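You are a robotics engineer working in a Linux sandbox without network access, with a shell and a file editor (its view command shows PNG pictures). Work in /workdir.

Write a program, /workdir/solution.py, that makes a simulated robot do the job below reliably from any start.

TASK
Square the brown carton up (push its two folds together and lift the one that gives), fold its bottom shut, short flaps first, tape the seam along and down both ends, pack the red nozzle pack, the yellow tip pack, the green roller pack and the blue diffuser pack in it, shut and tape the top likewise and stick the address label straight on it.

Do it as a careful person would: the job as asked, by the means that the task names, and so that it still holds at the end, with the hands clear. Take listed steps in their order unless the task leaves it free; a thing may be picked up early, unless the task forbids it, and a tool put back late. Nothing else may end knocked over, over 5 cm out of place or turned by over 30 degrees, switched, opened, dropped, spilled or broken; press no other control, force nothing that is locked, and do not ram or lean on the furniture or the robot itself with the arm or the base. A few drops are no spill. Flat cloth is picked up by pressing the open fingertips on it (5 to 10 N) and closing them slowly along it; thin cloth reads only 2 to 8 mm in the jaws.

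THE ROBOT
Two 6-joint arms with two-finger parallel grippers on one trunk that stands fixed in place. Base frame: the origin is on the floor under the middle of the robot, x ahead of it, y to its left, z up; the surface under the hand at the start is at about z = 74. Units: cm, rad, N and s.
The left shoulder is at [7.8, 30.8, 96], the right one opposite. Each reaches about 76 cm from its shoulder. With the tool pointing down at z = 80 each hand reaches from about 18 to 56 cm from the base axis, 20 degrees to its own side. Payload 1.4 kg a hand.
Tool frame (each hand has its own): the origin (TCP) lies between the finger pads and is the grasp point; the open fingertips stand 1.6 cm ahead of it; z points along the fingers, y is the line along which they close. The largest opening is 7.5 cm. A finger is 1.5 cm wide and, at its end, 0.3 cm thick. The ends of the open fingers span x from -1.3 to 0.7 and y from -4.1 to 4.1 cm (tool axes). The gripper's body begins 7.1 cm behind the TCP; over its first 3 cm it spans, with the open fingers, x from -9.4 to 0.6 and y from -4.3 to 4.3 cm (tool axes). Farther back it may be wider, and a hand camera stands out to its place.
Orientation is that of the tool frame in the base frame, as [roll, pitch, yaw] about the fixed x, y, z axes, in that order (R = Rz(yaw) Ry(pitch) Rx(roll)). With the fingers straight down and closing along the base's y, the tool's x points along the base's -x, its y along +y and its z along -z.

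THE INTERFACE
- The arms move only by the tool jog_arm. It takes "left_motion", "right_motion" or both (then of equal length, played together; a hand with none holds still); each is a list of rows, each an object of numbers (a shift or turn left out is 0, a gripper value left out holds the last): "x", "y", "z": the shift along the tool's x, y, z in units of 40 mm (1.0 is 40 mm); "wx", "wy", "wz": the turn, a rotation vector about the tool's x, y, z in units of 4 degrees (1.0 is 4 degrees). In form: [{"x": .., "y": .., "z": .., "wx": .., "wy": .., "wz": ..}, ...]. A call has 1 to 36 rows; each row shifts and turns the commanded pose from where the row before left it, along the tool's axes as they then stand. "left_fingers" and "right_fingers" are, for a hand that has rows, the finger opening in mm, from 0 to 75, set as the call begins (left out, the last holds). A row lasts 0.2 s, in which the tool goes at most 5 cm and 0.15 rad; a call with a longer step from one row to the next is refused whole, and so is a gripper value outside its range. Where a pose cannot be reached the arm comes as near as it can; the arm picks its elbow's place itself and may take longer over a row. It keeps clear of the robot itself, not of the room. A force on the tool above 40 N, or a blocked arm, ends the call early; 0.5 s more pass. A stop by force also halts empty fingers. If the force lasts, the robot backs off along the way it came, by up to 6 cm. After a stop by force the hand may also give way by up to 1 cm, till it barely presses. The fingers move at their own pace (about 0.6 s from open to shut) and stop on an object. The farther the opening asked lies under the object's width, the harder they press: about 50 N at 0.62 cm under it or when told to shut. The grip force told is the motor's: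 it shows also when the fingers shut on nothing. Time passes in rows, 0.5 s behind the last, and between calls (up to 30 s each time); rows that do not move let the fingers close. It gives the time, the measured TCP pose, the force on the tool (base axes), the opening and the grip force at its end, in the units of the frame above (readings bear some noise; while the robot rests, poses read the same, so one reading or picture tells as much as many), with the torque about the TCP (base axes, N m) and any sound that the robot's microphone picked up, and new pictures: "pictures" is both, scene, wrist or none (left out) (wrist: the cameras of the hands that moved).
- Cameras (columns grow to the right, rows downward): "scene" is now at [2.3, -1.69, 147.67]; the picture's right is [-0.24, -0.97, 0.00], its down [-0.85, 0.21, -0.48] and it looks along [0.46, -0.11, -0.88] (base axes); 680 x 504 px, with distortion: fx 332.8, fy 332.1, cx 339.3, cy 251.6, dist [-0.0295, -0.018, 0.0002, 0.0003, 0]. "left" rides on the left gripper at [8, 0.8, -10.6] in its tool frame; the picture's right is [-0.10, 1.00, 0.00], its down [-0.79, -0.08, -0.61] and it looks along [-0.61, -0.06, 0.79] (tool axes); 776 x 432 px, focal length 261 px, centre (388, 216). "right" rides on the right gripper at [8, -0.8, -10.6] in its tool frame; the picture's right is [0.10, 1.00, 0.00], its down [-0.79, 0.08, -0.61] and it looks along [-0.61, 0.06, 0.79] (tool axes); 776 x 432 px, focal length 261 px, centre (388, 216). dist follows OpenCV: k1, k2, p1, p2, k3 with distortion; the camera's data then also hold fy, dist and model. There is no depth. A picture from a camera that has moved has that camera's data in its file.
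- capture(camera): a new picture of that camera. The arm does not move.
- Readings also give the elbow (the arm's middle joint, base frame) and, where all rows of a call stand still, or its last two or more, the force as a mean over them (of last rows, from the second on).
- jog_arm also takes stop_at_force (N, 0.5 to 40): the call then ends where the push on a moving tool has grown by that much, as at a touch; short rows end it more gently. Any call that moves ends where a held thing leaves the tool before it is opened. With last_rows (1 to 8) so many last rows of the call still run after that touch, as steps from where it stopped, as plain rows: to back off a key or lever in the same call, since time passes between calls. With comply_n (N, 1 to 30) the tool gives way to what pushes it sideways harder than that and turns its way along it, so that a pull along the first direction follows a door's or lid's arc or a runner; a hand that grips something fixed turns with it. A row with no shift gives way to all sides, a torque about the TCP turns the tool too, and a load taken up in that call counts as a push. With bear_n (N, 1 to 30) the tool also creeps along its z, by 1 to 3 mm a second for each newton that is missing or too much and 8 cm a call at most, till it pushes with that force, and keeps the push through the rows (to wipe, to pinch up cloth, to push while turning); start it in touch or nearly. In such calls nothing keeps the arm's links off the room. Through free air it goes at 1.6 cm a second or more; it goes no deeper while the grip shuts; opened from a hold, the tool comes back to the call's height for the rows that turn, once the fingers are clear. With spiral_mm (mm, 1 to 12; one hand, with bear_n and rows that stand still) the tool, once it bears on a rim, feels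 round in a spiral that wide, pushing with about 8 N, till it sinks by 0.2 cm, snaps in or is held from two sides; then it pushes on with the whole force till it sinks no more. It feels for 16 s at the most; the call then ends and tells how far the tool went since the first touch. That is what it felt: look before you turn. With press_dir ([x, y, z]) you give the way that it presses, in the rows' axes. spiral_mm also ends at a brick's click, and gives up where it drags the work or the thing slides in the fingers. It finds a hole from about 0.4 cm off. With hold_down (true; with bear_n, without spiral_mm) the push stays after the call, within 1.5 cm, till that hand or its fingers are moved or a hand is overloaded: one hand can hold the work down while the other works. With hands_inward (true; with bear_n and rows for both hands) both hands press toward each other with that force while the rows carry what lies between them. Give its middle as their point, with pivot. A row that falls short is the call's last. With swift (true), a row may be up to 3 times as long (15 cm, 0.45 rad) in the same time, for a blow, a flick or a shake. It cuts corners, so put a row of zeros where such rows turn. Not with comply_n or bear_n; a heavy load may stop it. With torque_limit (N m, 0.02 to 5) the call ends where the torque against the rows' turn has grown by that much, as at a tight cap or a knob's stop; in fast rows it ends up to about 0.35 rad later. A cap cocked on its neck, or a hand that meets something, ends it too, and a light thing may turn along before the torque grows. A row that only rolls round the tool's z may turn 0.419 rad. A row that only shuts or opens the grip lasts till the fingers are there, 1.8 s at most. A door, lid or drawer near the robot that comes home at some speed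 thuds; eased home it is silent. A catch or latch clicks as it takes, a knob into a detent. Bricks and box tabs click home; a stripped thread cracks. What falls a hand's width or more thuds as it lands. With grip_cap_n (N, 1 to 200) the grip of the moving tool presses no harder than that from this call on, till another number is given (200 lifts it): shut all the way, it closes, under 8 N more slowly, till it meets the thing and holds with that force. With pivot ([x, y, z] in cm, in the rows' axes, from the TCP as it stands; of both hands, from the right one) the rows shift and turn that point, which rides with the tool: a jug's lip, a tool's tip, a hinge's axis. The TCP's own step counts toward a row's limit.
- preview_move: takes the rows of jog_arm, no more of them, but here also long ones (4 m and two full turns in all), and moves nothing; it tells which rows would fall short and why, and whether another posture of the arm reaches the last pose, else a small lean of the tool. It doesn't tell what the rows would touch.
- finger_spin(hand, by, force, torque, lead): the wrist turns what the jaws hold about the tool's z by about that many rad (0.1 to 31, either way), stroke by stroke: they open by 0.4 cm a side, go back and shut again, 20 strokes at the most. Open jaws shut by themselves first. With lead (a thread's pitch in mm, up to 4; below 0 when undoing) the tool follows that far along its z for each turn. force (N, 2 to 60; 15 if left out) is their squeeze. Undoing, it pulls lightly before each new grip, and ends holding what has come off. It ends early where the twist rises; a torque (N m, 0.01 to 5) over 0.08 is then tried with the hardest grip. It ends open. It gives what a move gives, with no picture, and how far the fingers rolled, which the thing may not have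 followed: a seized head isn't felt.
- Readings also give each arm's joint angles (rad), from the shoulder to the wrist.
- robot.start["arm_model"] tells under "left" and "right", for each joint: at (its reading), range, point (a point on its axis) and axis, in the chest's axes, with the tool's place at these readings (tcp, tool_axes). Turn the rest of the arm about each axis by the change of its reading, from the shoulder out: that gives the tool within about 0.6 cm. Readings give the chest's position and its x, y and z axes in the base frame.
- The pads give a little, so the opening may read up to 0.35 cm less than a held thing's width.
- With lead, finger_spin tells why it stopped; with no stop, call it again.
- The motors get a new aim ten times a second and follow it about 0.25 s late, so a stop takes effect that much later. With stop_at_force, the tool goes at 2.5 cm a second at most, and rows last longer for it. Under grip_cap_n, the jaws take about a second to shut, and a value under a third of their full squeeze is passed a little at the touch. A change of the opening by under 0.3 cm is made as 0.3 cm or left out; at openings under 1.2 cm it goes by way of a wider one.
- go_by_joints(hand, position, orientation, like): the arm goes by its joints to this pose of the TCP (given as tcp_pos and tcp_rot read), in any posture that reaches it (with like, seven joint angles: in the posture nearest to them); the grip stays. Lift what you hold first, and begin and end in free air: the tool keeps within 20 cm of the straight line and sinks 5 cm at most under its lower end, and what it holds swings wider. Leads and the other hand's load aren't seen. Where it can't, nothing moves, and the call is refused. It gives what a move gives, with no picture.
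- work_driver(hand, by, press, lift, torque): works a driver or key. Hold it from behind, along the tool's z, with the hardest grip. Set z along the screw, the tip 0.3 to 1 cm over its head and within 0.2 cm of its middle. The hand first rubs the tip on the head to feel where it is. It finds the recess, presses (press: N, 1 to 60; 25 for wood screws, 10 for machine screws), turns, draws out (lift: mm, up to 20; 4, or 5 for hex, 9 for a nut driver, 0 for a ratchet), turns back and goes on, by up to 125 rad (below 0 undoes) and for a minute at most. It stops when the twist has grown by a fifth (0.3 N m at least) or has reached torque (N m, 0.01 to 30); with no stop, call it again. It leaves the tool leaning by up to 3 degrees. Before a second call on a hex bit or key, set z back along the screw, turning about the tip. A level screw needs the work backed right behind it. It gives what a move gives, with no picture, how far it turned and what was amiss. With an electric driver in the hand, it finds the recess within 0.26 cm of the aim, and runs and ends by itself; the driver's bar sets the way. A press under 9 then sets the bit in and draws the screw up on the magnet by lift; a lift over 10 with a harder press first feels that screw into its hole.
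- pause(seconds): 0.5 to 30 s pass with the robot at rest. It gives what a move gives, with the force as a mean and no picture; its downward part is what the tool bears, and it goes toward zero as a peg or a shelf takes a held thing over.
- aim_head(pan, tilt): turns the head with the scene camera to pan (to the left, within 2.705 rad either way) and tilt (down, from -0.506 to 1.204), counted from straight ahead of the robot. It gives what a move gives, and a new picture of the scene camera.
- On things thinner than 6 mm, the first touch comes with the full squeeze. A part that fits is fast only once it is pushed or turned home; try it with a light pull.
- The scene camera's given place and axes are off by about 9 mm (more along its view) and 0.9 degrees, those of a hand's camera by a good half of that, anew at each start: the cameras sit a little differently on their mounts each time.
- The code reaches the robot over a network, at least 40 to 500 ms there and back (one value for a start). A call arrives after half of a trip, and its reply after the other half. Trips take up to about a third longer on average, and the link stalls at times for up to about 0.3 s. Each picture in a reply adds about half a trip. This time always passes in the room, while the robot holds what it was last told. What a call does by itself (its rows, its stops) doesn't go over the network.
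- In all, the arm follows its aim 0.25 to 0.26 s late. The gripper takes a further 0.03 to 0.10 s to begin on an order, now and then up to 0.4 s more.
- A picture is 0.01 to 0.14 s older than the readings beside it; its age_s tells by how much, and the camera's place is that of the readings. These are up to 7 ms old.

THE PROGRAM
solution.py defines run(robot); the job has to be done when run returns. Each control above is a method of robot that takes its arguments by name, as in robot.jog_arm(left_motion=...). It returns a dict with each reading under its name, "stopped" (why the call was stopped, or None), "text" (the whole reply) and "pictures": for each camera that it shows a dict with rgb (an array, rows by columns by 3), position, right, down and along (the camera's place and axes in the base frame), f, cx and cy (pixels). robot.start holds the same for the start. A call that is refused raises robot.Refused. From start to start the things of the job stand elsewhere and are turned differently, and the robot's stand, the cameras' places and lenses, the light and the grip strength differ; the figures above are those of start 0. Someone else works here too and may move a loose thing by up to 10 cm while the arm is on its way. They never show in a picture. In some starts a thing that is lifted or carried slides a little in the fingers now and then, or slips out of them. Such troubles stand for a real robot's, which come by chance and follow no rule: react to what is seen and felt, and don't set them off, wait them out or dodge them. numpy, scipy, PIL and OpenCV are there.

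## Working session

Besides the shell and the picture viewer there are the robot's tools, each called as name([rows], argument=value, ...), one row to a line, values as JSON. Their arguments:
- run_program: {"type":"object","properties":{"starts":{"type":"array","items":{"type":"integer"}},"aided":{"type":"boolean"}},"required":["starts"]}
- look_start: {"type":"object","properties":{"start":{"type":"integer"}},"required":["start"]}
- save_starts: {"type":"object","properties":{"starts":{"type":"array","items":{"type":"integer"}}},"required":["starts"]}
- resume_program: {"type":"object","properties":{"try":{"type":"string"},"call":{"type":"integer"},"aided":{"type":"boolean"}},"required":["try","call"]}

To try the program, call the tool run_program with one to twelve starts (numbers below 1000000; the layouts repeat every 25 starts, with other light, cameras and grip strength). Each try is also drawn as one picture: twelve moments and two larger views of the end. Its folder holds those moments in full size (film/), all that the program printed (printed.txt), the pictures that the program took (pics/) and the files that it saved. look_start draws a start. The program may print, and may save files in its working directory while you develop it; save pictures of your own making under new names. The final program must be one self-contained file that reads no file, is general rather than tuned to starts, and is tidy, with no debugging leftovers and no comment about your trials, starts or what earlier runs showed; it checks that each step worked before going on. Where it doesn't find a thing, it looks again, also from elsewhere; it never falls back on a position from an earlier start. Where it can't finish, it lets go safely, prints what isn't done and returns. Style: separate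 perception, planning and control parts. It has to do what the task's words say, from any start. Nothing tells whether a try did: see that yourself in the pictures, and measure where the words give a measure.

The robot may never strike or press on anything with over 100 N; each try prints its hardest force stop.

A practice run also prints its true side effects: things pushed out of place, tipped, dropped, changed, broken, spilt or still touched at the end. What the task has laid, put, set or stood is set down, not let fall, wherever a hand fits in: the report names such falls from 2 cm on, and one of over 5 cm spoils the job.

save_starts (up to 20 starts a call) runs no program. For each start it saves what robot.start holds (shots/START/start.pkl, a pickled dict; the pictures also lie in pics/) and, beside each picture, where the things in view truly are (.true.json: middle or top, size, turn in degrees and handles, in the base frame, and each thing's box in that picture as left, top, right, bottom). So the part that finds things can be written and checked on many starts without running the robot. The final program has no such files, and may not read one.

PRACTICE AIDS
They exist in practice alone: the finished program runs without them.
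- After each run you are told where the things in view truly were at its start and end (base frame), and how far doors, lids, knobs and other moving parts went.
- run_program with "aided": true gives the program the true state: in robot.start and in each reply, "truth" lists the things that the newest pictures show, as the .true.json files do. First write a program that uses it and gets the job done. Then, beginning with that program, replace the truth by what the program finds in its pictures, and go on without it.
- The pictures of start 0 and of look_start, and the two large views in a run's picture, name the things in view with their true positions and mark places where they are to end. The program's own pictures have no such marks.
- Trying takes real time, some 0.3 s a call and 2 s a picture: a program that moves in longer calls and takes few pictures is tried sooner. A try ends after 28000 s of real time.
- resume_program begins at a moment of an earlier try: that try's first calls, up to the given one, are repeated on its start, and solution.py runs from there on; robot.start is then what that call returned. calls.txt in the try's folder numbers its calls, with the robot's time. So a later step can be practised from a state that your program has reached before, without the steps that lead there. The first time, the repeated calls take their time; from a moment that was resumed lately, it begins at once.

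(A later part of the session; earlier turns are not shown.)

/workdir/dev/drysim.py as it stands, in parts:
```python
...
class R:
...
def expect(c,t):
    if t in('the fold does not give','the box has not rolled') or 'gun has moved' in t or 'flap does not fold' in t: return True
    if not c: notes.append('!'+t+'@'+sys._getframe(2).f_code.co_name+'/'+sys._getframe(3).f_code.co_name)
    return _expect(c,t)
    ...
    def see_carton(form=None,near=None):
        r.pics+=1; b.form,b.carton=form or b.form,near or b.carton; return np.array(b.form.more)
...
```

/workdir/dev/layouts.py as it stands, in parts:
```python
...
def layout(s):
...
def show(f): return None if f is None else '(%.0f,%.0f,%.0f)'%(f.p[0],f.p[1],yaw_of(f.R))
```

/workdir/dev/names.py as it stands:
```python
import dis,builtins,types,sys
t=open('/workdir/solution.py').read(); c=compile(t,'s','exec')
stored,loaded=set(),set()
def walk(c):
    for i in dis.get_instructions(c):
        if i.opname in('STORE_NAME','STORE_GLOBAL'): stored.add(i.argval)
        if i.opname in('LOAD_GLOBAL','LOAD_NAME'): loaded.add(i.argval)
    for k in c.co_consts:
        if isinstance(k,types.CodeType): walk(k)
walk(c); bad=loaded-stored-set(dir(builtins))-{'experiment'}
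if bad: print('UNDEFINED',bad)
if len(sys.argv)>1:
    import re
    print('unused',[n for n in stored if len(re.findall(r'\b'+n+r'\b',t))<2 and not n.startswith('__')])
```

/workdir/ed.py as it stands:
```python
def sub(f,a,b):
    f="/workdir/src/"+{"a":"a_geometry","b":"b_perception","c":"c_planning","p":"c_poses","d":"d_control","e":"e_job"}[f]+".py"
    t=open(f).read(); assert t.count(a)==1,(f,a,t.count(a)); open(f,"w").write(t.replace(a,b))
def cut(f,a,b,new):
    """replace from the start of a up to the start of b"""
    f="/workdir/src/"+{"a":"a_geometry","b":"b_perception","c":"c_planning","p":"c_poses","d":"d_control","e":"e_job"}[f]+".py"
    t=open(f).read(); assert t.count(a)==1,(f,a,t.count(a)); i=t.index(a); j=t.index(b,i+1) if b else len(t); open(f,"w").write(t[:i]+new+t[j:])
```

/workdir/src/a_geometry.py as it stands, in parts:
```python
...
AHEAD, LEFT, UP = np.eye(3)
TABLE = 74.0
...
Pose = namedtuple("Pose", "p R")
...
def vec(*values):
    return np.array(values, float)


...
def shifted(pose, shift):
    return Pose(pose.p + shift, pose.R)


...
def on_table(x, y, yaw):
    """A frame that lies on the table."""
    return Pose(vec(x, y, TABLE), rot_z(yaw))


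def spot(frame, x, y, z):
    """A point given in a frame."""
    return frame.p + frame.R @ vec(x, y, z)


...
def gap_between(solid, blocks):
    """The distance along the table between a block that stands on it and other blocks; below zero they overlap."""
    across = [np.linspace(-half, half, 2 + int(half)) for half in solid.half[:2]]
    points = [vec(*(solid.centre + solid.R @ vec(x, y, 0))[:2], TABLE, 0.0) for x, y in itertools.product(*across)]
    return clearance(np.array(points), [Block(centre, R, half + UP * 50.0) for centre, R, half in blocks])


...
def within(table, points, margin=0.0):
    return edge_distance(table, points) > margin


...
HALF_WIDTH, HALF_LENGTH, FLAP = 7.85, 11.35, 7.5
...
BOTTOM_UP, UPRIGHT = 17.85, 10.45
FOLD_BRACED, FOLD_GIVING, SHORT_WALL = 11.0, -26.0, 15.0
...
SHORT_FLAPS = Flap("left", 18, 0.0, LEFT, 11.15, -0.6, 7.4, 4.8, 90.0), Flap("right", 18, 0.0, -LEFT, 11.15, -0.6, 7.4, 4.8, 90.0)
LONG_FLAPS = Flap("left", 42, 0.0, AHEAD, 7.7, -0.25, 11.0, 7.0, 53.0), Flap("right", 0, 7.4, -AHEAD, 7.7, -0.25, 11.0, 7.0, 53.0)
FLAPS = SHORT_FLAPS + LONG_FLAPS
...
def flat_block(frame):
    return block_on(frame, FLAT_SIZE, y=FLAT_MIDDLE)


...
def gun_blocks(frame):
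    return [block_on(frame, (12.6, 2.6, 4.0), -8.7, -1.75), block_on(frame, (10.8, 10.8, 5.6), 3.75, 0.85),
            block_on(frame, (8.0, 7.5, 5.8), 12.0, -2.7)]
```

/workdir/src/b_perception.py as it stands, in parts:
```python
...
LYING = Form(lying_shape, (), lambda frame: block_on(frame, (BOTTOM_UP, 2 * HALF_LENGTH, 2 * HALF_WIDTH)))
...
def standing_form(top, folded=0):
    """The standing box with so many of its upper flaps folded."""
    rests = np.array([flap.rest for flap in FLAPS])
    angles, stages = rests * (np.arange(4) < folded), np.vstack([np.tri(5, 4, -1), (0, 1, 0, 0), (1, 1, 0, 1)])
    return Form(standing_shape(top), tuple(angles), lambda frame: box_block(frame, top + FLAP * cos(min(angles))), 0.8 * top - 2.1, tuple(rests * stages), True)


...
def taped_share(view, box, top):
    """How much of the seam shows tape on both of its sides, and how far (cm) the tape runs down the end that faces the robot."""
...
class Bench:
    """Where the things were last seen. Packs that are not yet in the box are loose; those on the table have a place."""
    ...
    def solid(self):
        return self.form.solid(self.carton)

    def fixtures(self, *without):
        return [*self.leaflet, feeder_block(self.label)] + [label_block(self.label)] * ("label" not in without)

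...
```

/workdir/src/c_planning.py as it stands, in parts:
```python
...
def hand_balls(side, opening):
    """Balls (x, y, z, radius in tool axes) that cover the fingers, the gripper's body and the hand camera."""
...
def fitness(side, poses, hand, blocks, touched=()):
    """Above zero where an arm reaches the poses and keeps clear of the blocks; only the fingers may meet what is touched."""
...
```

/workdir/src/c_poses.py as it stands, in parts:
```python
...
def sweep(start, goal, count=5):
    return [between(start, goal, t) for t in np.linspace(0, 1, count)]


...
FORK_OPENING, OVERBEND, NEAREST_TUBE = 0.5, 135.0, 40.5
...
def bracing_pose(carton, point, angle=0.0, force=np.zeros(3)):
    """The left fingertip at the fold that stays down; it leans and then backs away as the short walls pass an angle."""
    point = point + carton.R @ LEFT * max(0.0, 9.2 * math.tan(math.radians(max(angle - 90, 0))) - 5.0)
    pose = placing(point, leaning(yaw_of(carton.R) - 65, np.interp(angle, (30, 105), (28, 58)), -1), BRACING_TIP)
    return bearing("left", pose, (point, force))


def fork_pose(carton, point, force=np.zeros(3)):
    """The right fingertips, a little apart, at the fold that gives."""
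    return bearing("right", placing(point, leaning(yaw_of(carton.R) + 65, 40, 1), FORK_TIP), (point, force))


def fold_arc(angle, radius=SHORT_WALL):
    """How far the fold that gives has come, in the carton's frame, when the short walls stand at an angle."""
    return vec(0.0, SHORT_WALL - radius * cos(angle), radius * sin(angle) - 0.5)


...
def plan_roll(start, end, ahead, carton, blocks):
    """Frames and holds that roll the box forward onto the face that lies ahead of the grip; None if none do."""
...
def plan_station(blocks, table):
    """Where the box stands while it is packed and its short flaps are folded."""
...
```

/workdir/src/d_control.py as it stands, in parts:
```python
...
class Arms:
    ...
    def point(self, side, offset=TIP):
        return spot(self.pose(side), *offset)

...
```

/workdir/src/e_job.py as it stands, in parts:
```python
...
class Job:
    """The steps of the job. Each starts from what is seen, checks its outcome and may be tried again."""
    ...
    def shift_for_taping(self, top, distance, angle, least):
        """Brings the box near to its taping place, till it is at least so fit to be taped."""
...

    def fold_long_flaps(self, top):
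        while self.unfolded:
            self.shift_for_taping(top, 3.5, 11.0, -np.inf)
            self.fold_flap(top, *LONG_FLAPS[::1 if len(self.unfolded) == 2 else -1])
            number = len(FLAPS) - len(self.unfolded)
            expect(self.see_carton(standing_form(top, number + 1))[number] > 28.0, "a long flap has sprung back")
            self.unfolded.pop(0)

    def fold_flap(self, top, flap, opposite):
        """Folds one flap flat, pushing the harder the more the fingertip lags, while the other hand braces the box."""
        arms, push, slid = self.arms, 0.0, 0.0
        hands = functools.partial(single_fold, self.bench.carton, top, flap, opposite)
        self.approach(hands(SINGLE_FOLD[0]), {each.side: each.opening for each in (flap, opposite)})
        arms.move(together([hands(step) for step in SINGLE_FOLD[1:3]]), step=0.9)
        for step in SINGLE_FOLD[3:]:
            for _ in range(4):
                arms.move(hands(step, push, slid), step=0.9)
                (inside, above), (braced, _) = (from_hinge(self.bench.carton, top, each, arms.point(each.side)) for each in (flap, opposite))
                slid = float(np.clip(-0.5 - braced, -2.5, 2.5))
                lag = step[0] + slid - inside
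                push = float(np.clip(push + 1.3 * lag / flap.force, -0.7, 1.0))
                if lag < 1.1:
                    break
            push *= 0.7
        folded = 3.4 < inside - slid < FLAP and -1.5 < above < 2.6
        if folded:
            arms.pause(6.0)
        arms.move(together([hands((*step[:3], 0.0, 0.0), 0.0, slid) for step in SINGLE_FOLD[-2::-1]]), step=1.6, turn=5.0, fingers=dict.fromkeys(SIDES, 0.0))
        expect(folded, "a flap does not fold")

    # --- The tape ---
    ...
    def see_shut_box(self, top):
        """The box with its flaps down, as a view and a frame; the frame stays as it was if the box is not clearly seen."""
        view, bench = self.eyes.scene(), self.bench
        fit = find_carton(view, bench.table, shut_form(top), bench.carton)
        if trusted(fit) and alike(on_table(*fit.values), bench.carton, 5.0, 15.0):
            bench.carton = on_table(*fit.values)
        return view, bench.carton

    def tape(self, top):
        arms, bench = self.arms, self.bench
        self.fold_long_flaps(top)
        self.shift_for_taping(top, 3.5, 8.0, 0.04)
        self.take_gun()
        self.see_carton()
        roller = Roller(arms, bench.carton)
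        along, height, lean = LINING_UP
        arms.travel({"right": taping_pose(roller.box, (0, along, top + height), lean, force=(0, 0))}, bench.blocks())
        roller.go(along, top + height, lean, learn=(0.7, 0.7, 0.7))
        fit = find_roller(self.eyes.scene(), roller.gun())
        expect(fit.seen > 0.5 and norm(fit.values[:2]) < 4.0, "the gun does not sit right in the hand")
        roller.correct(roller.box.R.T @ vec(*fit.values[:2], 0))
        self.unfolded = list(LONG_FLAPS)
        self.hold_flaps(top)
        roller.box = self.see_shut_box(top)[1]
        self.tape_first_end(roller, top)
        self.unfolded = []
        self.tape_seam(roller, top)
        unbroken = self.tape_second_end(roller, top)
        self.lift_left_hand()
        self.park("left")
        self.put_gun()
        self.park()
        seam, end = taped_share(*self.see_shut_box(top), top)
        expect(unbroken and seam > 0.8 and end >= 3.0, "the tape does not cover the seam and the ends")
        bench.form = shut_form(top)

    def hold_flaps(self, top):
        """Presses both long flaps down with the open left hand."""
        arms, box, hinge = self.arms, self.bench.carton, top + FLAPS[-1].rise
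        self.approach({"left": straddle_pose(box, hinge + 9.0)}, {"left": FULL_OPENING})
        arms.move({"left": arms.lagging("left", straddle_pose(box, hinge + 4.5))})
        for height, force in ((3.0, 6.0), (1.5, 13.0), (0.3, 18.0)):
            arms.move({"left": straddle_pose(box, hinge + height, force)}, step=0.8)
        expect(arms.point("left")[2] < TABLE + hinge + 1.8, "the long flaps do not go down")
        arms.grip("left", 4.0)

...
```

```bash
cd /workdir && cat > /tmp/e1.py <<'E'
from ed import sub,cut
cut('e','    def fold_long_flaps(self, top):','    def fold_flap(self, top, flap, opposite):','''    def fold_long_flaps(self, top):
        """Folds the long flaps in turn. The far one can be seen well, and is folded again if it springs back far."""
        for least in (48.0, 45.0, 40.0, 30.0, 30.0, 30.0):
            if self.unfolded:
                far = len(self.unfolded) == len(LONG_FLAPS)
                self.shift_for_taping(top, 3.5, 11.0, -np.inf)
                felt = self.fold_flap(top, *LONG_FLAPS[::1 if far else -1])
                seen = self.see_carton(standing_form(top, len(FLAPS) - 1))[len(SHORT_FLAPS)]
                if (seen > least if far else felt):
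                    self.unfolded.pop(0)
        expect(not self.unfolded, "a long flap does not stay down")
        self.bench.form = standing_form(top, len(FLAPS))

''')
sub('e','''        """Folds one flap flat, pushing the harder the more the fingertip lags, while the other hand braces the box."""''',
'''        """Folds one flap flat, pushing the harder the more the fingertip lags, while the other hand braces the box.
        Returns whether the fingertip was felt to end on the flat flap."""''')
sub('e','folded = 3.4 < inside - slid < FLAP and -1.5 < above < 2.6','folded = 3.0 < inside - slid < 6.7 and -1.5 < above < 3.0')
sub('e','''        expect(folded, "a flap does not fold")
''','''        return folded
''')
sub('e','''expect(arms.point("left")[2] < TABLE + hinge + 1.8, "the long flaps do not go down")''','''expect(-1.5 < arms.point("left")[2] - TABLE - hinge < 2.8, "the long flaps are not held down")''')
sub('e','''        seam, end = taped_share(*self.see_shut_box(top), top)
''','''        seam, end = taped_share(*self.see_shut_box(top), top)
        self.unfolded = list(LONG_FLAPS) if seam < 0.4 else []
''')
E
PYTHONPATH=/workdir python3 /tmp/e1.py && python3 dev/names.py u; cat dev/dry.sh; cat dev/drysim.py
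```

```text
unused ['true_box']
cd /workdir/dev
(python3 drysim.py 0 1 2 3 4 5 6 7 8 9 10 11 12 > /tmp/d1.txt 2>&1 & python3 drysim.py 13 14 15 16 17 18 19 20 21 22 23 24 > /tmp/d2.txt 2>&1; wait)
cat /tmp/d1.txt /tmp/d2.txt | sed -E 's/ ((L|R)[rygb])\([^)]*\)/ \1/g; s/tow\([^)]*\)\([^)]*\)\([^)]*\)/tow/g; s/shift\([^)]*\)/S/g; s/ [0-9]+ calls [0-9]+ pics cpu [0-9]+//; s/(pull-.)[a-z]* drag\([^)]*\)/\1/g' | cut -c1-${1:-200}
# kinematic stand-in: follows the rows, things are where the job expects them
from layouts import *
for f in ('d_control','e_job'): exec(open(f'/workdir/src/{f}.py').read(),globals())
import lib
for k,v in list(globals().items()): setattr(lib,k,v)
class R:
    class Refused(Exception): pass
    def __init__(s,n): s.start=pickle.load(open(f'/workdir/shots/{n}/start.pkl','rb')); s.x=dict(s.start); s.t=0; s.calls=0; s.pics=0
    def jog_arm(s,**k):
        s.x=dict(s.x,stopped=None,text='',heard='rip'); s.calls+=1; s.t+=0.75+0.2*max(len(k.get(h+'_motion',[])) for h in SIDES)
        for h in SIDES:
            p=np.array(s.x[h+'_tcp_pos'],float); Q=Rotation.from_euler('xyz',s.x[h+'_tcp_rot'])
            for r in k.get(h+'_motion',[]):
                assert 4*norm([r[a] for a in 'xyz'])<=5 and np.radians(4*norm([r['w'+a] for a in 'xyz']))<=0.15
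                p=p+Q.apply([4*r[a] for a in 'xyz']); Q=Q*Rotation.from_rotvec(np.radians([4*r['w'+a] for a in 'xyz']))
            s.x[h+'_tcp_pos']=p.tolist(); s.x[h+'_tcp_rot']=Q.as_euler('xyz').tolist()
            if h+'_fingers' in k:
                g=k[h+'_fingers']/10
                if g==0 and 'grip_cap_n' in k:
                    f=sys._getframe()
                    while f and f.f_code.co_name not in('take_pack','take_gun','tow_gun','carry_tube'): f=f.f_back
                    if f: g={'take_pack':lambda:PACKS[f.f_locals['name']][1],'carry_tube':lambda:0.27}.get(f.f_code.co_name,lambda:2.6)()
                s.x[h+'_finger_gap']=g
        return s.x
    def pause(s,seconds): s.t+=seconds; return s.x
notes=[]
_move=Arms.move
def move(self,goals,*a,**k):
    for s,g in goals.items():
        m=min(solve_joints(s,p)[1] for p in (g if isinstance(g,list) else [g]))
        if m<-0.01: notes.append('%s:%s %.2f'%(sys._getframe(1).f_code.co_name,s[0],m))
    return _move(self,goals,*a,**k)
Arms.move=move
_expect=expect
def expect(c,t):
    if t in('the fold does not give','the box has not rolled') or 'gun has moved' in t or 'flap does not fold' in t: return True
    if not c: notes.append('!'+t+'@'+sys._getframe(2).f_code.co_name+'/'+sys._getframe(3).f_code.co_name)
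    return _expect(c,t)
Roller.correct=lambda s,o:None
_go=Roller.go
def go(s,a,h,l,f=(0,0),learn=None):
    _go(s,a,h,l,f,(0,0,0)); s.at=vec(0,a,h)
Roller.at=vec(0,0,0); Roller.go=go; Roller.place=lambda s:s.at
_tape=Job.tape
def tape(s,top): Roller.top=top; return _tape(s,top)
Job.tape=tape
def sim(n):
    L=layout(n); r=R(n); job=Job(r); b=job.bench; notes.clear(); g=globals()
    def look():
        job.park(); b.table=L['table']; b.leaflet=[L['leaflet']]; b.label=L['label']; job.gun_home=b.gun=L['gun']; b.carton=L['carton']; b.packs={k:Pack(*v,PACKS[k]) for k,v in L['packs'].items()}
    def see_carton(form=None,near=None):
        r.pics+=1; b.form,b.carton=form or b.form,near or b.carton; return np.array(b.form.more)
    def count(*a): r.pics+=1
    job.look_round=look; job.see_carton=see_carton; job.see_things=job.see_gun=count; job.see_pack_below=lambda side,name:count() or b.packs[name]
    class V:
        def evidence(*a): pass
    job.eyes.scene=lambda: count() or V()
    g['find_roller']=lambda *a:Fit(np.zeros(4),0,1); g['taped_share']=lambda *a:(1,5); g['find_label']=lambda *a:Fit(None,1,0); g['fit_outline']=lambda v,e,s,gs,*a:Fit(gs[0],0,1)
    g['top_face']=lambda *a:''; g['shows_inside']=lambda *a:True; job.eyes.hand=lambda s:count(); g['find_roller_end']=lambda *a:Fit(np.zeros(3),0,1); job.see_shut_box=lambda top:(count(),b.carton)
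    g['find_stuck_label']=lambda v,box:Fit((0,0,yaw_of(box.R)),0,1)
    for m in ('put_pack','pull_pack','drag','tow_gun','squeeze_along','carry_tube'):
        def w(*a,m=m,f=getattr(job,m),**k):
            notes.append({'put_pack':lambda:job.held[0][0].upper()+job.held[1][0]+show(a[0]),'carry_tube':lambda:'carry'+str(a[0][1].p.round())+str(a[0][1].R[:,2].round(2)),'pull_pack':lambda:'pull-'+a[0],'drag':lambda:'drag'+show(a[0][-1]),'tow_gun':lambda:'tow'+show(a[0][0])+show(a[0][-1])+str(tuple(a[1])).replace(' ',''),'squeeze_along':lambda:('roll' if len(a[0])>6 else 'shift'+show(a[0][-1]))}[m]()); return f(*a,**k)
        setattr(job,m,w)
    t=time.time(); res='OK'
    job.attempt=lambda step,*a,tries=0: step(*a)
    for name,step in job.steps():
        try: step()
        except Trouble as e: res='FAIL '+name; break
    print(n,res,'%.0fs %d calls %d pics cpu %.0f'%(r.t,r.calls,r.pics,time.time()-t),' '.join(notes),flush=True)
for n in (range(25) if len(sys.argv)<2 else map(int,sys.argv[1:])): sim(n)
```

```bash
cd /workdir && python3 - <<'E'
s=open('dev/drysim.py').read()
s=s.replace("_tape=Job.tape\n","_ff=Job.fold_flap\nJob.fold_flap=lambda s,*a:(_ff(s,*a),True)[1]\n_tape=Job.tape\n")
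s=s.replace("or 'flap does not fold' in t","or 'not held down' in t")
open('dev/drysim.py','w').write(s)
E
timeout 575 sh dev/dry.sh 230
```

```text
0 OK 1024s Ly Lr Lb Lg drag(45,-11,-3) carry[30. -6. 90.][ 0.6  -0.74 -0.31] S tow S roll roll S tow S
1 OK 1000s Lr Lg drag(44,-10,-3) carry[29. -6. 90.][ 0.54 -0.8  -0.28] S tow S roll roll S tow S
2 OK 988s Lr Lg Ly Lb drag(44,-5,-3) carry[29. -1. 90.][ 0.6  -0.74 -0.31] S S roll roll S S
3 OK 1027s Lb Ly Lg Lr drag(44,-11,-3) carry[29. -7. 90.][ 0.6  -0.74 -0.31] S tow S roll roll S tow S
4 OK 965s Ly Rr drag(44,-16,-3) carry[ 29. -12.  90.][ 0.65 -0.68 -0.34] S S roll roll S S
5 OK 976s Ly Lg carry[28. -8. 90.][ 0.56 -0.77 -0.31] S tow S roll roll S tow
6 OK 1038s Ly Lr Lg Lb drag(45,-9,-3) carry[30. -5. 90.][ 0.56 -0.8  -0.22] S S tow S roll roll S tow S
7 FAIL squaring the carton up 4s !there is no room to square the carton@square_up/<lambda>
8 OK 1012s Ly Lb Lr drag(44,-14,-3) carry[ 29. -10.  90.][ 0.54 -0.8  -0.28] S tow S roll roll S tow S
9 OK 1061s Lr Ly pull-g Rg Lg drag(45,-12,9) carry[ 29. -11.  90.][ 0.69 -0.67 -0.28] S tow S roll roll S tow S
10 FAIL standing it upright 507s Lr Lb Lg drag(42,-11,9) carry[ 26. -10.  90.][ 0.7  -0.6  -0.37] S tow S roll S !the box cannot be rolled@roll_squeezed/stand_upright
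11 FAIL squaring the carton up 4s !there is no room to square the carton@square_up/<lambda>
12 OK 999s Lr Lb drag(44,-10,-3) carry[29. -6. 90.][ 0.54 -0.8  -0.28] S tow S roll roll S tow S
13 OK 976s Ly Lr drag(44,-7,-3) carry[29. -3. 90.][ 0.6  -0.74 -0.31] S tow S roll roll S tow
14 OK 1057s Lr Lb Ly Rg Lg drag(44,-11,-3) carry[29. -7. 90.][ 0.6  -0.74 -0.31] S tow S roll roll S tow S
15 FAIL squaring the carton up 5s !there is no room to square the carton@square_up/<lambda>
16 OK 1083s Ly Lr Lb pull-g Lg drag(47,-7,-3) carry[32. -2. 90.][ 0.5  -0.85 -0.2 ] S S tow S roll roll S S tow S
17 OK 1043s Ry Ly pull-b Rb Lb drag(45,-11,-3) carry[30. -6. 90.][ 0.6  -0.74 -0.31] S tow S roll roll S tow S
18 OK 1021s Lr Ly Lg drag(44,-6,-3) carry[29. -2. 90.][ 0.54 -0.8  -0.28] S tow S roll roll S tow S
19 OK 1090s Lg Ly Lr Rb Lb drag(44,-1,-3) carry[29.  3. 90.][ 0.56 -0.74 -0.37] S tow S roll roll S tow S
20 OK 1004s Lr Lg Lb drag(44,-10,-3) carry[29. -6. 90.][ 0.54 -0.8  -0.28] S tow S roll roll S tow S
21 OK 1037s Lg Lr Lb pull-y Ry drag(44,-13,9) carry[ 28. -12.  90.][ 0.74 -0.6  -0.31] S tow S roll roll S tow S
22 OK 978s Lr Ly drag(44,-9,-3) carry[29. -5. 90.][ 0.6  -0.74 -0.31] S tow S roll roll S tow
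23 OK 1059s Lr Ly Lg Rb Lb drag(42,-11,-3) carry[27. -7. 90.][ 0.56 -0.74 -0.37] S tow S roll roll S tow S
24 OK 995s Lb Lr Lg drag(44,-5,-3) carry[29. -1. 90.][ 0.6  -0.74 -0.31] S tow S roll roll S S
```

```bash
cd /workdir && sed -n '/^class Bench/,$p' src/b_perception.py; grep -n -A6 "^def label_block" src/a_geometry.py; grep -n "^LABEL" src/*.py; sed -n '/    def square_up/,/    def see_tube/p' src/e_job.py; sed -n '/^def plan_station/,/^def plan_[a-r]/p' src/c_poses.py | head -70
```

```text
class Bench:
    """Where the things were last seen. Packs that are not yet in the box are loose; those on the table have a place."""

    def __init__(self):
        self.table = self.label = self.gun = self.carton = None
        self.form, self.leaflet, self.packs, self.loose = FLAT, [], {}, list(PACKS)

    def solid(self):
        return self.form.solid(self.carton)

    def fixtures(self, *without):
        return [*self.leaflet, feeder_block(self.label)] + [label_block(self.label)] * ("label" not in without)

    def blocks(self, *without):
        """The blocks that all things take, but for those named."""
        if self.carton is None:
            return [block((60.0, 0.0, TABLE + 5.0), 0.0, (80.0, 180.0, 10.0))]
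        things = {"carton": [self.solid()], "gun": gun_blocks(self.gun) if self.gun else [],
                  **{name: [pack_block(pack)] for name, pack in self.packs.items()}}
        return self.fixtures() + [part for name, parts in things.items() if name not in without for part in parts]
306:def label_block(label):
307-    """The label, which stands out over the feeder's front."""
308-    return block(spot(label, 0, 0, FEEDER_HEIGHT), yaw_of(label.R), (LABEL_LENGTH + 0.6, LABEL_WIDTH + 2.5, 1.5))
309-
310-
311-def gun_blocks(frame):
312-    return [block_on(frame, (12.6, 2.6, 4.0), -8.7, -1.75), block_on(frame, (10.8, 10.8, 5.6), 3.75, 0.85),
src/a_geometry.py:281:LABEL_LENGTH, LABEL_WIDTH, FEEDER_HEIGHT = 11.4, 7.6, 7.5
src/c_poses.py:576:LABEL_OVERLAP = 1.8
    def square_up(self):
        bench = self.bench
        self.station = self.station or expect(plan_station(bench.fixtures(), bench.table), "there is no room to work in")
        for turn in range(8):
            lean = 0.0 if bench.form is FLAT else self.see_tube()
            if lean > 81.0 - turn:
                return
            if lean > 45.0 or self.make_room(0.06 * 1.45 ** turn):
                self.open_out() if bench.form is FLAT else self.bend_again()
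        raise Trouble("the carton does not become square")

    def make_room(self, bother):
        """Clears the packs away; then drags the flat carton towards a better place, or tells that it lies well enough."""
        bench = self.bench
        place = plan_squaring_place(bench.carton, self.station, bench.blocks("carton", *PACKS), bench.table, bother)
        stays = expect(place, "there is no room to square the carton") is bench.carton
        self.clear_away(room_needed(self.station) + [flat_block(frame) for frame in sweep(bench.carton, place)]
                        + [block_on(place, (14.0, 21.0, 10.0), x=-2.0, y=FOLD_BRACED + 9.5)])
        if not stays:
            frames, presses = expect(plan_drag(bench.carton, place, bench.blocks("carton"), bench.table), "the carton cannot be dragged")
            self.approach({side: press_pose(side, frames[0], press, 2.8 + 2 * bench.solid().half[2]) for side, press in presses.items()})
            self.drag(frames, presses, 7.0)
            self.see_carton(near=frames[-1])
        return stays

    def see_tube(self):
def plan_station(blocks, table):
    """Where the box stands while it is packed and its short flaps are folded."""
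    def rate(box):
        packing = [pose for slot in SLOTS.values() for pose in packing_way(box, slot)]
        return min(0.06 + edge_distance(table, corners(box_block(box, 0))) / 25, 0.04 + gap_between(block_on(box, (26, 24, 1)), blocks) / 25,
                   0.04 + fitness("left", packing, hand_balls("left", 0.0), blocks),
                   *(0.04 + tucking_fitness(box, top, blocks) for top in (BOTTOM_UP, UPRIGHT)))

    places = [on_table(x, y, 0) for x in range(34, 52) for y in range(-9, 6)]
    return best_of(places, rate, lambda box: 0.004 * norm(box.p - vec(42.5, -3.5, TABLE)))


def room_needed(station):
    """The room that the box and the hands take at the station, with what the box hides behind it."""
    return [block_on(station, (80.0, 60.0, 10.0), x=22.0, y=-12.0)]


# --- The tape gun ---

GUN_GRASP = Pose(vec(-5.8, -1.75, -0.8), pointing(-12, 180))
GUN_MIDDLE, GUN_WEIGHT = vec(2.2, -1.0, 0.0), 5.0
GUN_BALLS = np.array([(3.75 + 3 * cos(a), 0.85 + 3 * sin(a), 0, 3.0) for a in range(0, 360, 60)] + [(11.5, -2.8, 0, 2.8)]
                     + [(14.15, -5.05, z, 1.3) for z in (-1.7, 1.7)] + [(x, -1.75, 0, 1.6) for x in (-14, -11, -8)], float)
GUN_IN_HAND = np.column_stack([(GUN_BALLS[:, :3] - GUN_GRASP.p) @ GUN_GRASP.R, GUN_BALLS[:, 3]])
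WALL, HOLD_DOWN_FORCE = HALF_LENGTH + ROLLER_RADIUS, 16.0

# How far down the ends the roller goes, by the box's height; the second strip stops short of the first.
TAPE_DOWN = {BOTTOM_UP: 5.2, UPRIGHT: 4.5}

# Where the roller waits behind the box to be looked at: along the seam, above the box's top, and the gun's lean.
LINING_UP = (-17.5, -2.0, -3)


def gun_grasp_pose(gun, height=0.0):
    return Pose(spot(gun, *(GUN_GRASP.p + UP * (GUN_HEIGHT + height))), gun.R @ GUN_GRASP.R)


def carrying(pose):
    """The command under which the right hand stands at a pose with the gun's weight in it."""
    return bearing("right", pose, (spot(pose, *(GUN_MIDDLE - GUN_GRASP.p) @ GUN_GRASP.R), UP * GUN_WEIGHT))


def gun_fitness(gun, blocks):
    """Above zero where the gun lies so that it can be taken up for taping."""
    return fitness("right", [gun_grasp_pose(gun, height) for height in (0.0, 8.0)], hand_balls("right", 6.0), blocks)


# How the end of the handle is held to tow the gun over the table; as the jaws shut, they turn the gun by skew.
Tow = namedtuple("Tow", "pitch lean skew")
TOW_POINT = vec(-12.8, -1.75, 0.0)


def towing_pose(gun, tow, height=0.0):
    return placing(spot(gun, *TOW_POINT) + UP * (1.8 + height), gun.R @ pointing(tow.pitch, 0, tow.lean))


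def turned_about(frame, point, angle):
    """A frame turned about one of its points."""
    return Pose(spot(Pose(spot(frame, *point), frame.R @ rot_z(angle)), *-point), frame.R @ rot_z(angle))


def gun_sweep(start, goal):
    """The gun's frames on a way along which its roll runs straight."""
    ends = [Pose(spot(frame, *GUN_ROLL), frame.R) for frame in (start, goal)]
    return [Pose(spot(frame, *-GUN_ROLL), frame.R) for frame in sweep(*ends)]


def plan_tow(gun, places, suits, cost, blocks, table):
    """The frames and the hold by which the gun is towed to the cheapest of the places that suits; None if none does."""
    def reached(frame, tow):
```

```bash
cd /workdir && awk '/^def squaring_fitness/,/^def plan_drag/' src/c_poses.py | head -70; grep -n "^def " src/c_poses.py | head -30; awk '/^def feeder_block/,/^def label_block/' src/a_geometry.py; cat dev/layouts.py | head -30
```

```text
10:def press_pose(side, frame, press, height=0.0, force=None):
16:def plan_press(side, frames, points, blocks, table, touched=()):
29:def plan_pull(pack, blocks, table):
43:def sweep(start, goal, count=5):
47:def plan_drag(start, goal, blocks, table):
64:def bracing_pose(carton, point, angle=0.0, force=np.zeros(3)):
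71:def fork_pose(carton, point, force=np.zeros(3)):
76:def fold_arc(angle, radius=SHORT_WALL):
81:def plan_squaring_place(carton, station, blocks, table, bother):
109:def tube_frame(place, roll):
115:def nip_pose(frame, nip, bend=0.0, lift=None, back=0.0):
122:def plan_standing_up(start, end, blocks):
150:def cup_pose(side, box, gap=0.0, force=0.0):
165:def squeeze_pose(side, frame, hold, gap=0.0, force=0.0):
173:def plan_holds(frames, holds, carton, blocks, least=0.0):
186:def plan_shift(box, goal, form, blocks):
200:def plan_roll(start, end, ahead, carton, blocks):
233:def flap_pose(box, top, flap, inside, above, pitch, inward=0.0, down=0.0, lean=1.0):
240:def tucking_pose(box, top, flap, angle, effort=0.0, back=0.0):
248:def single_fold(box, top, flap, opposite, step, push=0.0, slid=0.0):
257:def from_hinge(box, top, flap, tip):
262:def flap_angle(box, top, flap, tip):
268:def tucking_fitness(box, top, blocks):
273:def folding_fitness(box, top, blocks):
278:def spreading_way(box, top, side, pitch, lean):
286:def plan_spreading(box, top, blocks):
301:def straddle_pose(box, height, force=0.0):
320:def pick_pose(pack, pick, height=0.0):
325:def picks_of(pack, overhang, skews=(0,)):
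332:def pick_fitness(side, pack, pick, blocks):
def feeder_block(label):
    return block_on(label, (11.8, 12.0, FEEDER_HEIGHT), x=2.6)


def label_block(label):
from lib import *
EDGES={0:(32.8,34.8),1:(33,45),2:(28,44),3:(28,34.8),4:(25,44),5:(29,52),6:(35,38),7:(31,37),8:(33,40),9:(33,34.8),10:(28,45),11:(25,35),12:(33,39.8),13:(28,45),14:(29,35),15:(24,36),16:(37.6,44.8),17:(32,38),18:(33,45),19:(31,45),20:(34,39),21:(28.2,34.6),22:(22,48),23:(28,35),24:(28,40)}
GUNS={0:(64,-64.4,34.5),12:(65,-57.8,-9),3:(58.6,-64.3,30.7),9:(60.3,-62.3,30.4)}
for f in glob.glob('/workdir/runs/073_*/cal.pkl'):
    s=int(f.split('start')[1].split('/')[0])
    for d in pickle.load(open(f,'rb')):
        for t in d[1].get('truth') or []:
            if 'gun' in t['name']: GUNS[s]=(*t['centre'][:2],t['yaw'])
GUNS[5]=(56.8,-42.5,15)
if os.path.exists('/workdir/dev/seen.json'):
    for k,v in json.load(open('/workdir/dev/seen.json')).items(): EDGES[int(k)]=v['edges']; GUNS[int(k)]=v['gun']
def layout(s):
    T=truth(s); e=EDGES[s]; rnd=np.random.default_rng(s)
    F=lambda t,d: on_table(*t['centre'][:2],wrap(t['yaw']+d))
    table=block((e[0]+40,e[1]-62,TABLE),0,(80,124,0))
    carton=F(T['brown carton'],90)
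    g=GUNS.get(s)
    while g is None or min(gap_between(b,[flat_block(carton)]) for b in gun_blocks(on_table(*g)))<2: g=(rnd.uniform(e[0]+13,e[0]+32),rnd.uniform(-64,-43),rnd.uniform(-10,35))
    packs={n:F([t for k,t in T.items() if k.startswith(n) and 'pack' in k][0],0) for n in PACKS}
    return dict(table=table,carton=carton,gun=on_table(*g),label=F(T['address label'],90),packs=packs,leaflet=block((e[0]+60,-28,87.5),0,(20,42,27)))
def show(f): return None if f is None else '(%.0f,%.0f,%.0f)'%(f.p[0],f.p[1],yaw_of(f.R))
```

```bash
cd /workdir && sed -n 60,107p src/c_poses.py; sed -n 148,224p src/c_poses.py; cd dev; cat > t_sq.py <<'E'
from layouts import *
for n in (7,11,15,10,4):
    L=layout(n); b=Bench(); b.table=L['table']; b.leaflet=[L['leaflet']]; b.label=L['label']; b.gun=L['gun']; b.carton=L['carton']
    st=plan_station(b.fixtures(),b.table)
    print(n,'label',show(b.label),'carton',show(b.carton),'station',show(st),'old station',show(plan_station(b.fixtures('label'),b.table)))
E
python3 t_sq.py
```

```text
FORK_OPENING, OVERBEND, NEAREST_TUBE = 0.5, 135.0, 40.5
BRACING_TIP, FORK_TIP = finger_edge(1), finger_edge(-1, FORK_OPENING)


def bracing_pose(carton, point, angle=0.0, force=np.zeros(3)):
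    """The left fingertip at the fold that stays down; it leans and then backs away as the short walls pass an angle."""
    point = point + carton.R @ LEFT * max(0.0, 9.2 * math.tan(math.radians(max(angle - 90, 0))) - 5.0)
    pose = placing(point, leaning(yaw_of(carton.R) - 65, np.interp(angle, (30, 105), (28, 58)), -1), BRACING_TIP)
    return bearing("left", pose, (point, force))


def fork_pose(carton, point, force=np.zeros(3)):
    """The right fingertips, a little apart, at the fold that gives."""
    return bearing("right", placing(point, leaning(yaw_of(carton.R) + 65, 40, 1), FORK_TIP), (point, force))


def fold_arc(angle, radius=SHORT_WALL):
    """How far the fold that gives has come, in the carton's frame, when the short walls stand at an angle."""
    return vec(0.0, SHORT_WALL - radius * cos(angle), radius * sin(angle) - 0.5)


def plan_squaring_place(carton, station, blocks, table, bother):
    """Where the flat carton is best squared: where it lies, unless a place by the station is worth the bother."""
    def rate(frame):
        braced, giving = spot(frame, 0, FOLD_BRACED, 0), spot(frame, 0, FOLD_GIVING, 0)
        along = frame.R @ LEFT
        if not within(table, [braced + 3 * along, giving - 3 * along, frame.p], 6.0):
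            return -1.0
        swept = min(gap_between(flat_block(f), blocks) for f in sweep(carton, frame)[1:]) - min(gap_between(flat_block(carton), blocks), 1.5)
        left = [bracing_pose(frame, braced + 0.5 * UP, angle) for angle in (0, 105, OVERBEND)] + [bracing_pose(frame, braced + 2.5 * along)]
        right = [fork_pose(frame, giving - 3.5 * along)] + [fork_pose(frame, giving + frame.R @ fold_arc(angle)) for angle in (60, OVERBEND)]
        return min(0.05 + swept / 10, (frame.p[0] - NEAREST_TUBE) / 20, fitness("left", left, hand_balls("left", 0.0), blocks), fitness("right", right, hand_balls("right", FORK_OPENING), blocks))

    def cost(frame):
        offset = frame.p - station.p + 7.0 * LEFT
        return 0.008 * norm(offset * vec(1, 0.7, 0)) + 0.003 * abs(yaw_of(frame.R) + 3) + bother * (frame is not carton)

    places = [on_table(station.p[0] + x, station.p[1] + y, yaw) for x in range(-6, 5, 2) for y in range(-11, 6, 2) for yaw in (-15, -3, 9)]
    return best_of([carton] + places, rate, cost)


# --- The open tube, which a squeeze on its walls would shear: it is stood up by its upper long flap, and shifted by two corners ---

# How the left hand nips the flap: from where, how far left of its middle, and how far it bends the flap out at first.
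Nip = namedtuple("Nip", "azimuth along bend")
NIP_DEPTH = 2.3
NIPS = [Nip(*values) for values in itertools.product(range(-70, -34, 5), (3.5, 4.5), (20, 26, 32))]



def cup_pose(side, box, gap=0.0, force=0.0):
    """The open jaws round the flaps at one of the two corners of the standing tube that tend to be sharp."""
    inward = box.R @ DIAGONAL * -INWARD[side]
    point = box.p - inward * (CUPPED + gap) + UP * (BOTTOM_UP + 3.0)
    return bearing(side, placing(point, box.R @ CUP_AXES[side]), (point, inward * force))


# --- Squeezing the box between two fingertips; a frame then stands for the point between them ---

Hold = namedtuple("Hold", "pitch lean half", defaults=[HALF_LENGTH])
LEVEL_HOLDS = tuple(Hold(pitch, lean) for pitch in range(-30, 100, 10) for lean in (24, 30, 40, 50, 60))
ROLLING_HOLDS = tuple(Hold(pitch, lean) for pitch in range(50, 95, 5) for lean in (35, 45, 55))
LIGHT_SQUEEZE, FIRM_SQUEEZE, STAND_OFF = 5.5, 8.0, 2.8


def squeeze_pose(side, frame, hold, gap=0.0, force=0.0):
    forward, inward = rot_y(-hold.pitch), INWARD[side] * LEFT
    R = tool_axes(forward @ -UP * cos(hold.lean) + inward * sin(hold.lean), forward @ -AHEAD)
    point = frame.p - frame.R @ inward * (hold.half + gap)
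    pose = placing(point, frame.R @ R, finger_edge(INWARD[side]))
    return bearing(side, pose, (point, frame.R @ inward * force + 0.5 * UP)) if force else pose


def plan_holds(frames, holds, carton, blocks, least=0.0):
    """For both hands, a hold that lasts through the frames; None if there is none."""
    def rate(side, hold):
        hand = hand_balls(side, 0.0)
        poses = [squeeze_pose(side, frame, hold) for frame in frames[1::2]] + [squeeze_pose(side, frames[k], hold, STAND_OFF) for k in (0, -1)]
        commands = [squeeze_pose(side, frame, hold, 0.0, FIRM_SQUEEZE) for frame in frames[::2]]
        return min(reach_margin(side, *commands), 0.03 + fitness(side, [squeeze_pose(side, frames[0], hold)], hand, [], [carton]),
                   fitness(side, poses, hand, [*blocks, *ROBOT_BLOCKS])) - least

    chosen = {side: best_of(holds, functools.partial(rate, side), lambda hold: 0.0006 * abs(hold.lean - 43)) for side in SIDES}
    return chosen if all(chosen.values()) else None


def plan_shift(box, goal, form, blocks):
    """Where the box can be slid and turned to, the goal or part of the way, with the frames and holds for it; or None.
    A standing box is held by that pair of walls which faces the hands best."""
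    for part, (aside, least) in itertools.product((1.0, 0.6, 0.35), ((0.0, 0.04), (-4.5, 0.04), (0.0, 0.0), (-4.5, 0.0))):
        place = between(box, goal, part)
        turns = sorted((0, -90, 90) if form.standing else (0,), key=lambda turn: abs(yaw_of(between(box, place, 0.5).R) + turn))
        for turn in turns[:2]:
            frames = [Pose(frame.p + frame.R @ rot_z(turn) @ vec(aside, 0, form.firm), frame.R @ rot_z(turn)) for frame in sweep(box, place)]
            holds = plan_holds(frames, [hold._replace(half=HALF_WIDTH) if turn else hold for hold in LEVEL_HOLDS], form.solid(box), blocks, least)
            if holds:
                return place, frames, holds
    return None


def plan_roll(start, end, ahead, carton, blocks):
    """Frames and holds that roll the box forward onto the face that lies ahead of the grip; None if none do."""
    high = start.p[2] - TABLE

    def edge(angle):
        return rot_y(angle) @ vec(ahead, 0, -high)

    def landed(angle):
        return Pose(spot(end, -high, 0, 0) - end.R @ edge(angle), end.R)

    for turn in (90, 85, 80, 75, 70):
        frames = [start]
        for t in np.linspace(0, 1, 7):
            p, R = between(start, landed(turn), t)
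            frames.append(Pose(vec(*p[:2], TABLE + 1.5 - edge(turn * t)[2]), R @ rot_y(turn * t)))
        frames += [Pose(landed(angle).p - UP * sink, end.R @ rot_y(turn)) for angle, sink in ((turn, 0), (45 + turn / 2, 0.3), (90, 0.3))]
        holds = plan_holds(frames, ROLLING_HOLDS, carton, blocks, 0.03)
        if holds:
            return frames, holds
    return None


# --- The flaps ---

# A flap springs back by two fifths, so the short ones are bent far into the box.
7 label (62,2,-18) carton (47,-26,79) station (40,-3,0) old station (41,-4,0)
11 label (60,-2,-21) carton (47,-24,91) station (37,-4,0) old station (39,-4,0)
15 label (60,-5,36) carton (38,-25,42) station (36,-4,0) old station (38,-4,0)
10 label (53,20,11) carton (49,-13,7) station (42,-4,0) old station (42,-4,0)
4 label (59,13,0) carton (41,-7,-3) station (40,-7,0) old station (40,-4,0)
```

```bash
cd /workdir/dev; cat > t_sq.py <<'E'
from layouts import *
def terms(carton,frame,blocks,table):
        braced, giving = spot(frame, 0, FOLD_BRACED, 0), spot(frame, 0, FOLD_GIVING, 0)
        along = frame.R @ LEFT
        swept = min(gap_between(flat_block(f), blocks) for f in sweep(carton, frame)[1:]) - min(gap_between(flat_block(carton), blocks), 1.5)
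        left = [bracing_pose(frame, braced + 0.5 * UP, angle) for angle in (0, 105, OVERBEND)] + [bracing_pose(frame, braced + 2.5 * along)]
        right = [fork_pose(frame, giving - 3.5 * along)] + [fork_pose(frame, giving + frame.R @ fold_arc(angle)) for angle in (60, OVERBEND)]
        return np.array([within(table, [braced + 3 * along, giving - 3 * along, frame.p], 6.0),0.05 + swept / 10, fitness("left", left, hand_balls("left", 0.0), blocks), fitness("right", right, hand_balls("right", FORK_OPENING), blocks)])
for n in (7,11,15):
    L=layout(n); b=Bench(); b.table=L['table']; b.leaflet=[L['leaflet']]; b.label=L['label']; b.gun=L['gun']; b.carton=L['carton']
    print(n)
    for wo in ((),('label',)):
        blocks=b.fixtures(*wo)+gun_blocks(b.gun)
        r=[(terms(b.carton,f,blocks,b.table),show(f)) for f in [on_table(x,y,yaw) for x in (41,43) for y in range(-19,-3,2) for yaw in (-15,-3,9)]]
        r.sort(key=lambda t:-t[0].min())
        for t in r[:3]: print('  ',wo,t)
E
python3 t_sq.py; awk '/^def gap_between/,/^def [a-f]/' ../src/*.py | head -20; grep -n -A3 "^def flat_block" ../src/a_geometry.py
```

```text
7
   () (array([1.  , 0.06, 0.15, 0.15]), '(41,-5,9)')
   () (array([1.  , 0.09, 0.15, 0.02]), '(41,-7,9)')
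   () (array([0.  , 0.03, 0.13, 0.15]), '(41,-15,-15)')
   ('label',) (array([1.  , 0.18, 0.15, 0.15]), '(41,-9,-3)')
   ('label',) (array([1.  , 0.21, 0.15, 0.15]), '(41,-7,-3)')
   ('label',) (array([1.  , 0.22, 0.15, 0.15]), '(41,-5,-3)')
11
   () (array([ 1.  ,  0.01,  0.12, -0.03]), '(41,-15,-15)')
   () (array([ 1.  , -0.04,  0.06, -0.03]), '(41,-17,-15)')
   () (array([ 1.  , -0.06,  0.15,  0.01]), '(41,-13,-15)')
   ('label',) (array([1.  , 0.08, 0.15, 0.09]), '(41,-7,-15)')
   ('label',) (array([1.  , 0.07, 0.15, 0.15]), '(41,-5,-15)')
   ('label',) (array([1.  , 0.04, 0.15, 0.06]), '(41,-9,-15)')
15
   () (array([1.  , 0.04, 0.05, 0.15]), '(41,-19,-15)')
   () (array([1.  , 0.02, 0.15, 0.15]), '(41,-19,-3)')
   () (array([ 1.  , -0.04,  0.15,  0.  ]), '(41,-15,9)')
   ('label',) (array([1.  , 0.29, 0.15, 0.15]), '(41,-19,-3)')
   ('label',) (array([1.  , 0.19, 0.15, 0.15]), '(41,-17,-15)')
   ('label',) (array([1.  , 0.17, 0.15, 0.15]), '(41,-17,-3)')
def gap_between(solid, blocks):
    """The distance along the table between a block that stands on it and other blocks; below zero they overlap."""
    across = [np.linspace(-half, half, 2 + int(half)) for half in solid.half[:2]]
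    points = [vec(*(solid.centre + solid.R @ vec(x, y, 0))[:2], TABLE, 0.0) for x, y in itertools.product(*across)]
    return clearance(np.array(points), [Block(centre, R, half + UP * 50.0) for centre, R, half in blocks])


def edge_distance(table, points):
290:def flat_block(frame):
291-    return block_on(frame, FLAT_SIZE, y=FLAT_MIDDLE)
292-
293-
```

```bash
cd /workdir; awk '/^def best_of/,/^def [c-z]/' src/c_planning.py | head -24; cd dev; cat > t_roll.py <<'E'
from layouts import *
for n in map(int,sys.argv[1:]):
    L=layout(n); b=Bench(); b.table=L['table']; b.leaflet=[L['leaflet']]; b.label=L['label']; b.gun=L['gun']; b.carton=L['carton']
    t=time.time(); st=plan_station(b.fixtures(),b.table); print(n,show(st),time.time()-t)
    for dx,dy in ((0,0),(0,-2),(0,-4),(-2,0),(-2,-2),(2,-2)):
        s=shifted(st,vec(dx,dy,0)); box=shifted(s,-AHEAD*(11.5-BOTTOM_UP/2)); t=time.time()
        way=plan_roll(Pose(spot(box,11.5-BOTTOM_UP/2,0,HALF_WIDTH),box.R),s,BOTTOM_UP-11.5,LYING.solid(box),b.fixtures())
        print('  ',dx,dy,way and way[1],'%.1f'%(time.time()-t))
E
python3 t_roll.py 10 4
```

```text
def best_of(options, rate, cost=lambda option: 0.0):
    """Of the options that rate above zero, the best once its cost is taken off; None if there is none."""
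    best, highest = None, -np.inf
    for price, option in sorted(((cost(option), option) for option in options), key=lambda pair: pair[0]):
        if 0.15 - price <= highest:
            break
        rating = min(rate(option), 0.15)
        if rating > 0 and rating - price > highest:
            best, highest = option, rating - price
    return best


def joint_line(a, b):
10 (42,-4,0) 0.013505220413208008
   0 0 None 0.6
   0 -2 None 0.6
   0 -4 {'left': Hold(pitch=65, lean=35, half=11.35), 'right': Hold(pitch=50, lean=45, half=11.35)} 0.5
   -2 0 {'left': Hold(pitch=65, lean=35, half=11.35), 'right': Hold(pitch=50, lean=45, half=11.35)} 0.6
   -2 -2 {'left': Hold(pitch=65, lean=35, half=11.35), 'right': Hold(pitch=50, lean=45, half=11.35)} 0.6
   2 -2 {'left': Hold(pitch=65, lean=35, half=11.35), 'right': Hold(pitch=50, lean=45, half=11.35)} 0.5
4 (40,-7,0) 0.6023359298706055
   0 0 {'left': Hold(pitch=65, lean=35, half=11.35), 'right': Hold(pitch=60, lean=45, half=11.35)} 0.1
   0 -2 {'left': Hold(pitch=65, lean=35, half=11.35), 'right': Hold(pitch=65, lean=35, half=11.35)} 0.1
   0 -4 {'left': Hold(pitch=65, lean=35, half=11.35), 'right': Hold(pitch=65, lean=35, half=11.35)} 0.1
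   -2 0 {'left': Hold(pitch=60, lean=35, half=11.35), 'right': Hold(pitch=60, lean=35, half=11.35)} 0.1
   -2 -2 {'left': Hold(pitch=60, lean=35, half=11.35), 'right': Hold(pitch=60, lean=35, half=11.35)} 0.1
   2 -2 {'left': Hold(pitch=65, lean=35, half=11.35), 'right': Hold(pitch=55, lean=45, half=11.35)} 0.4
```

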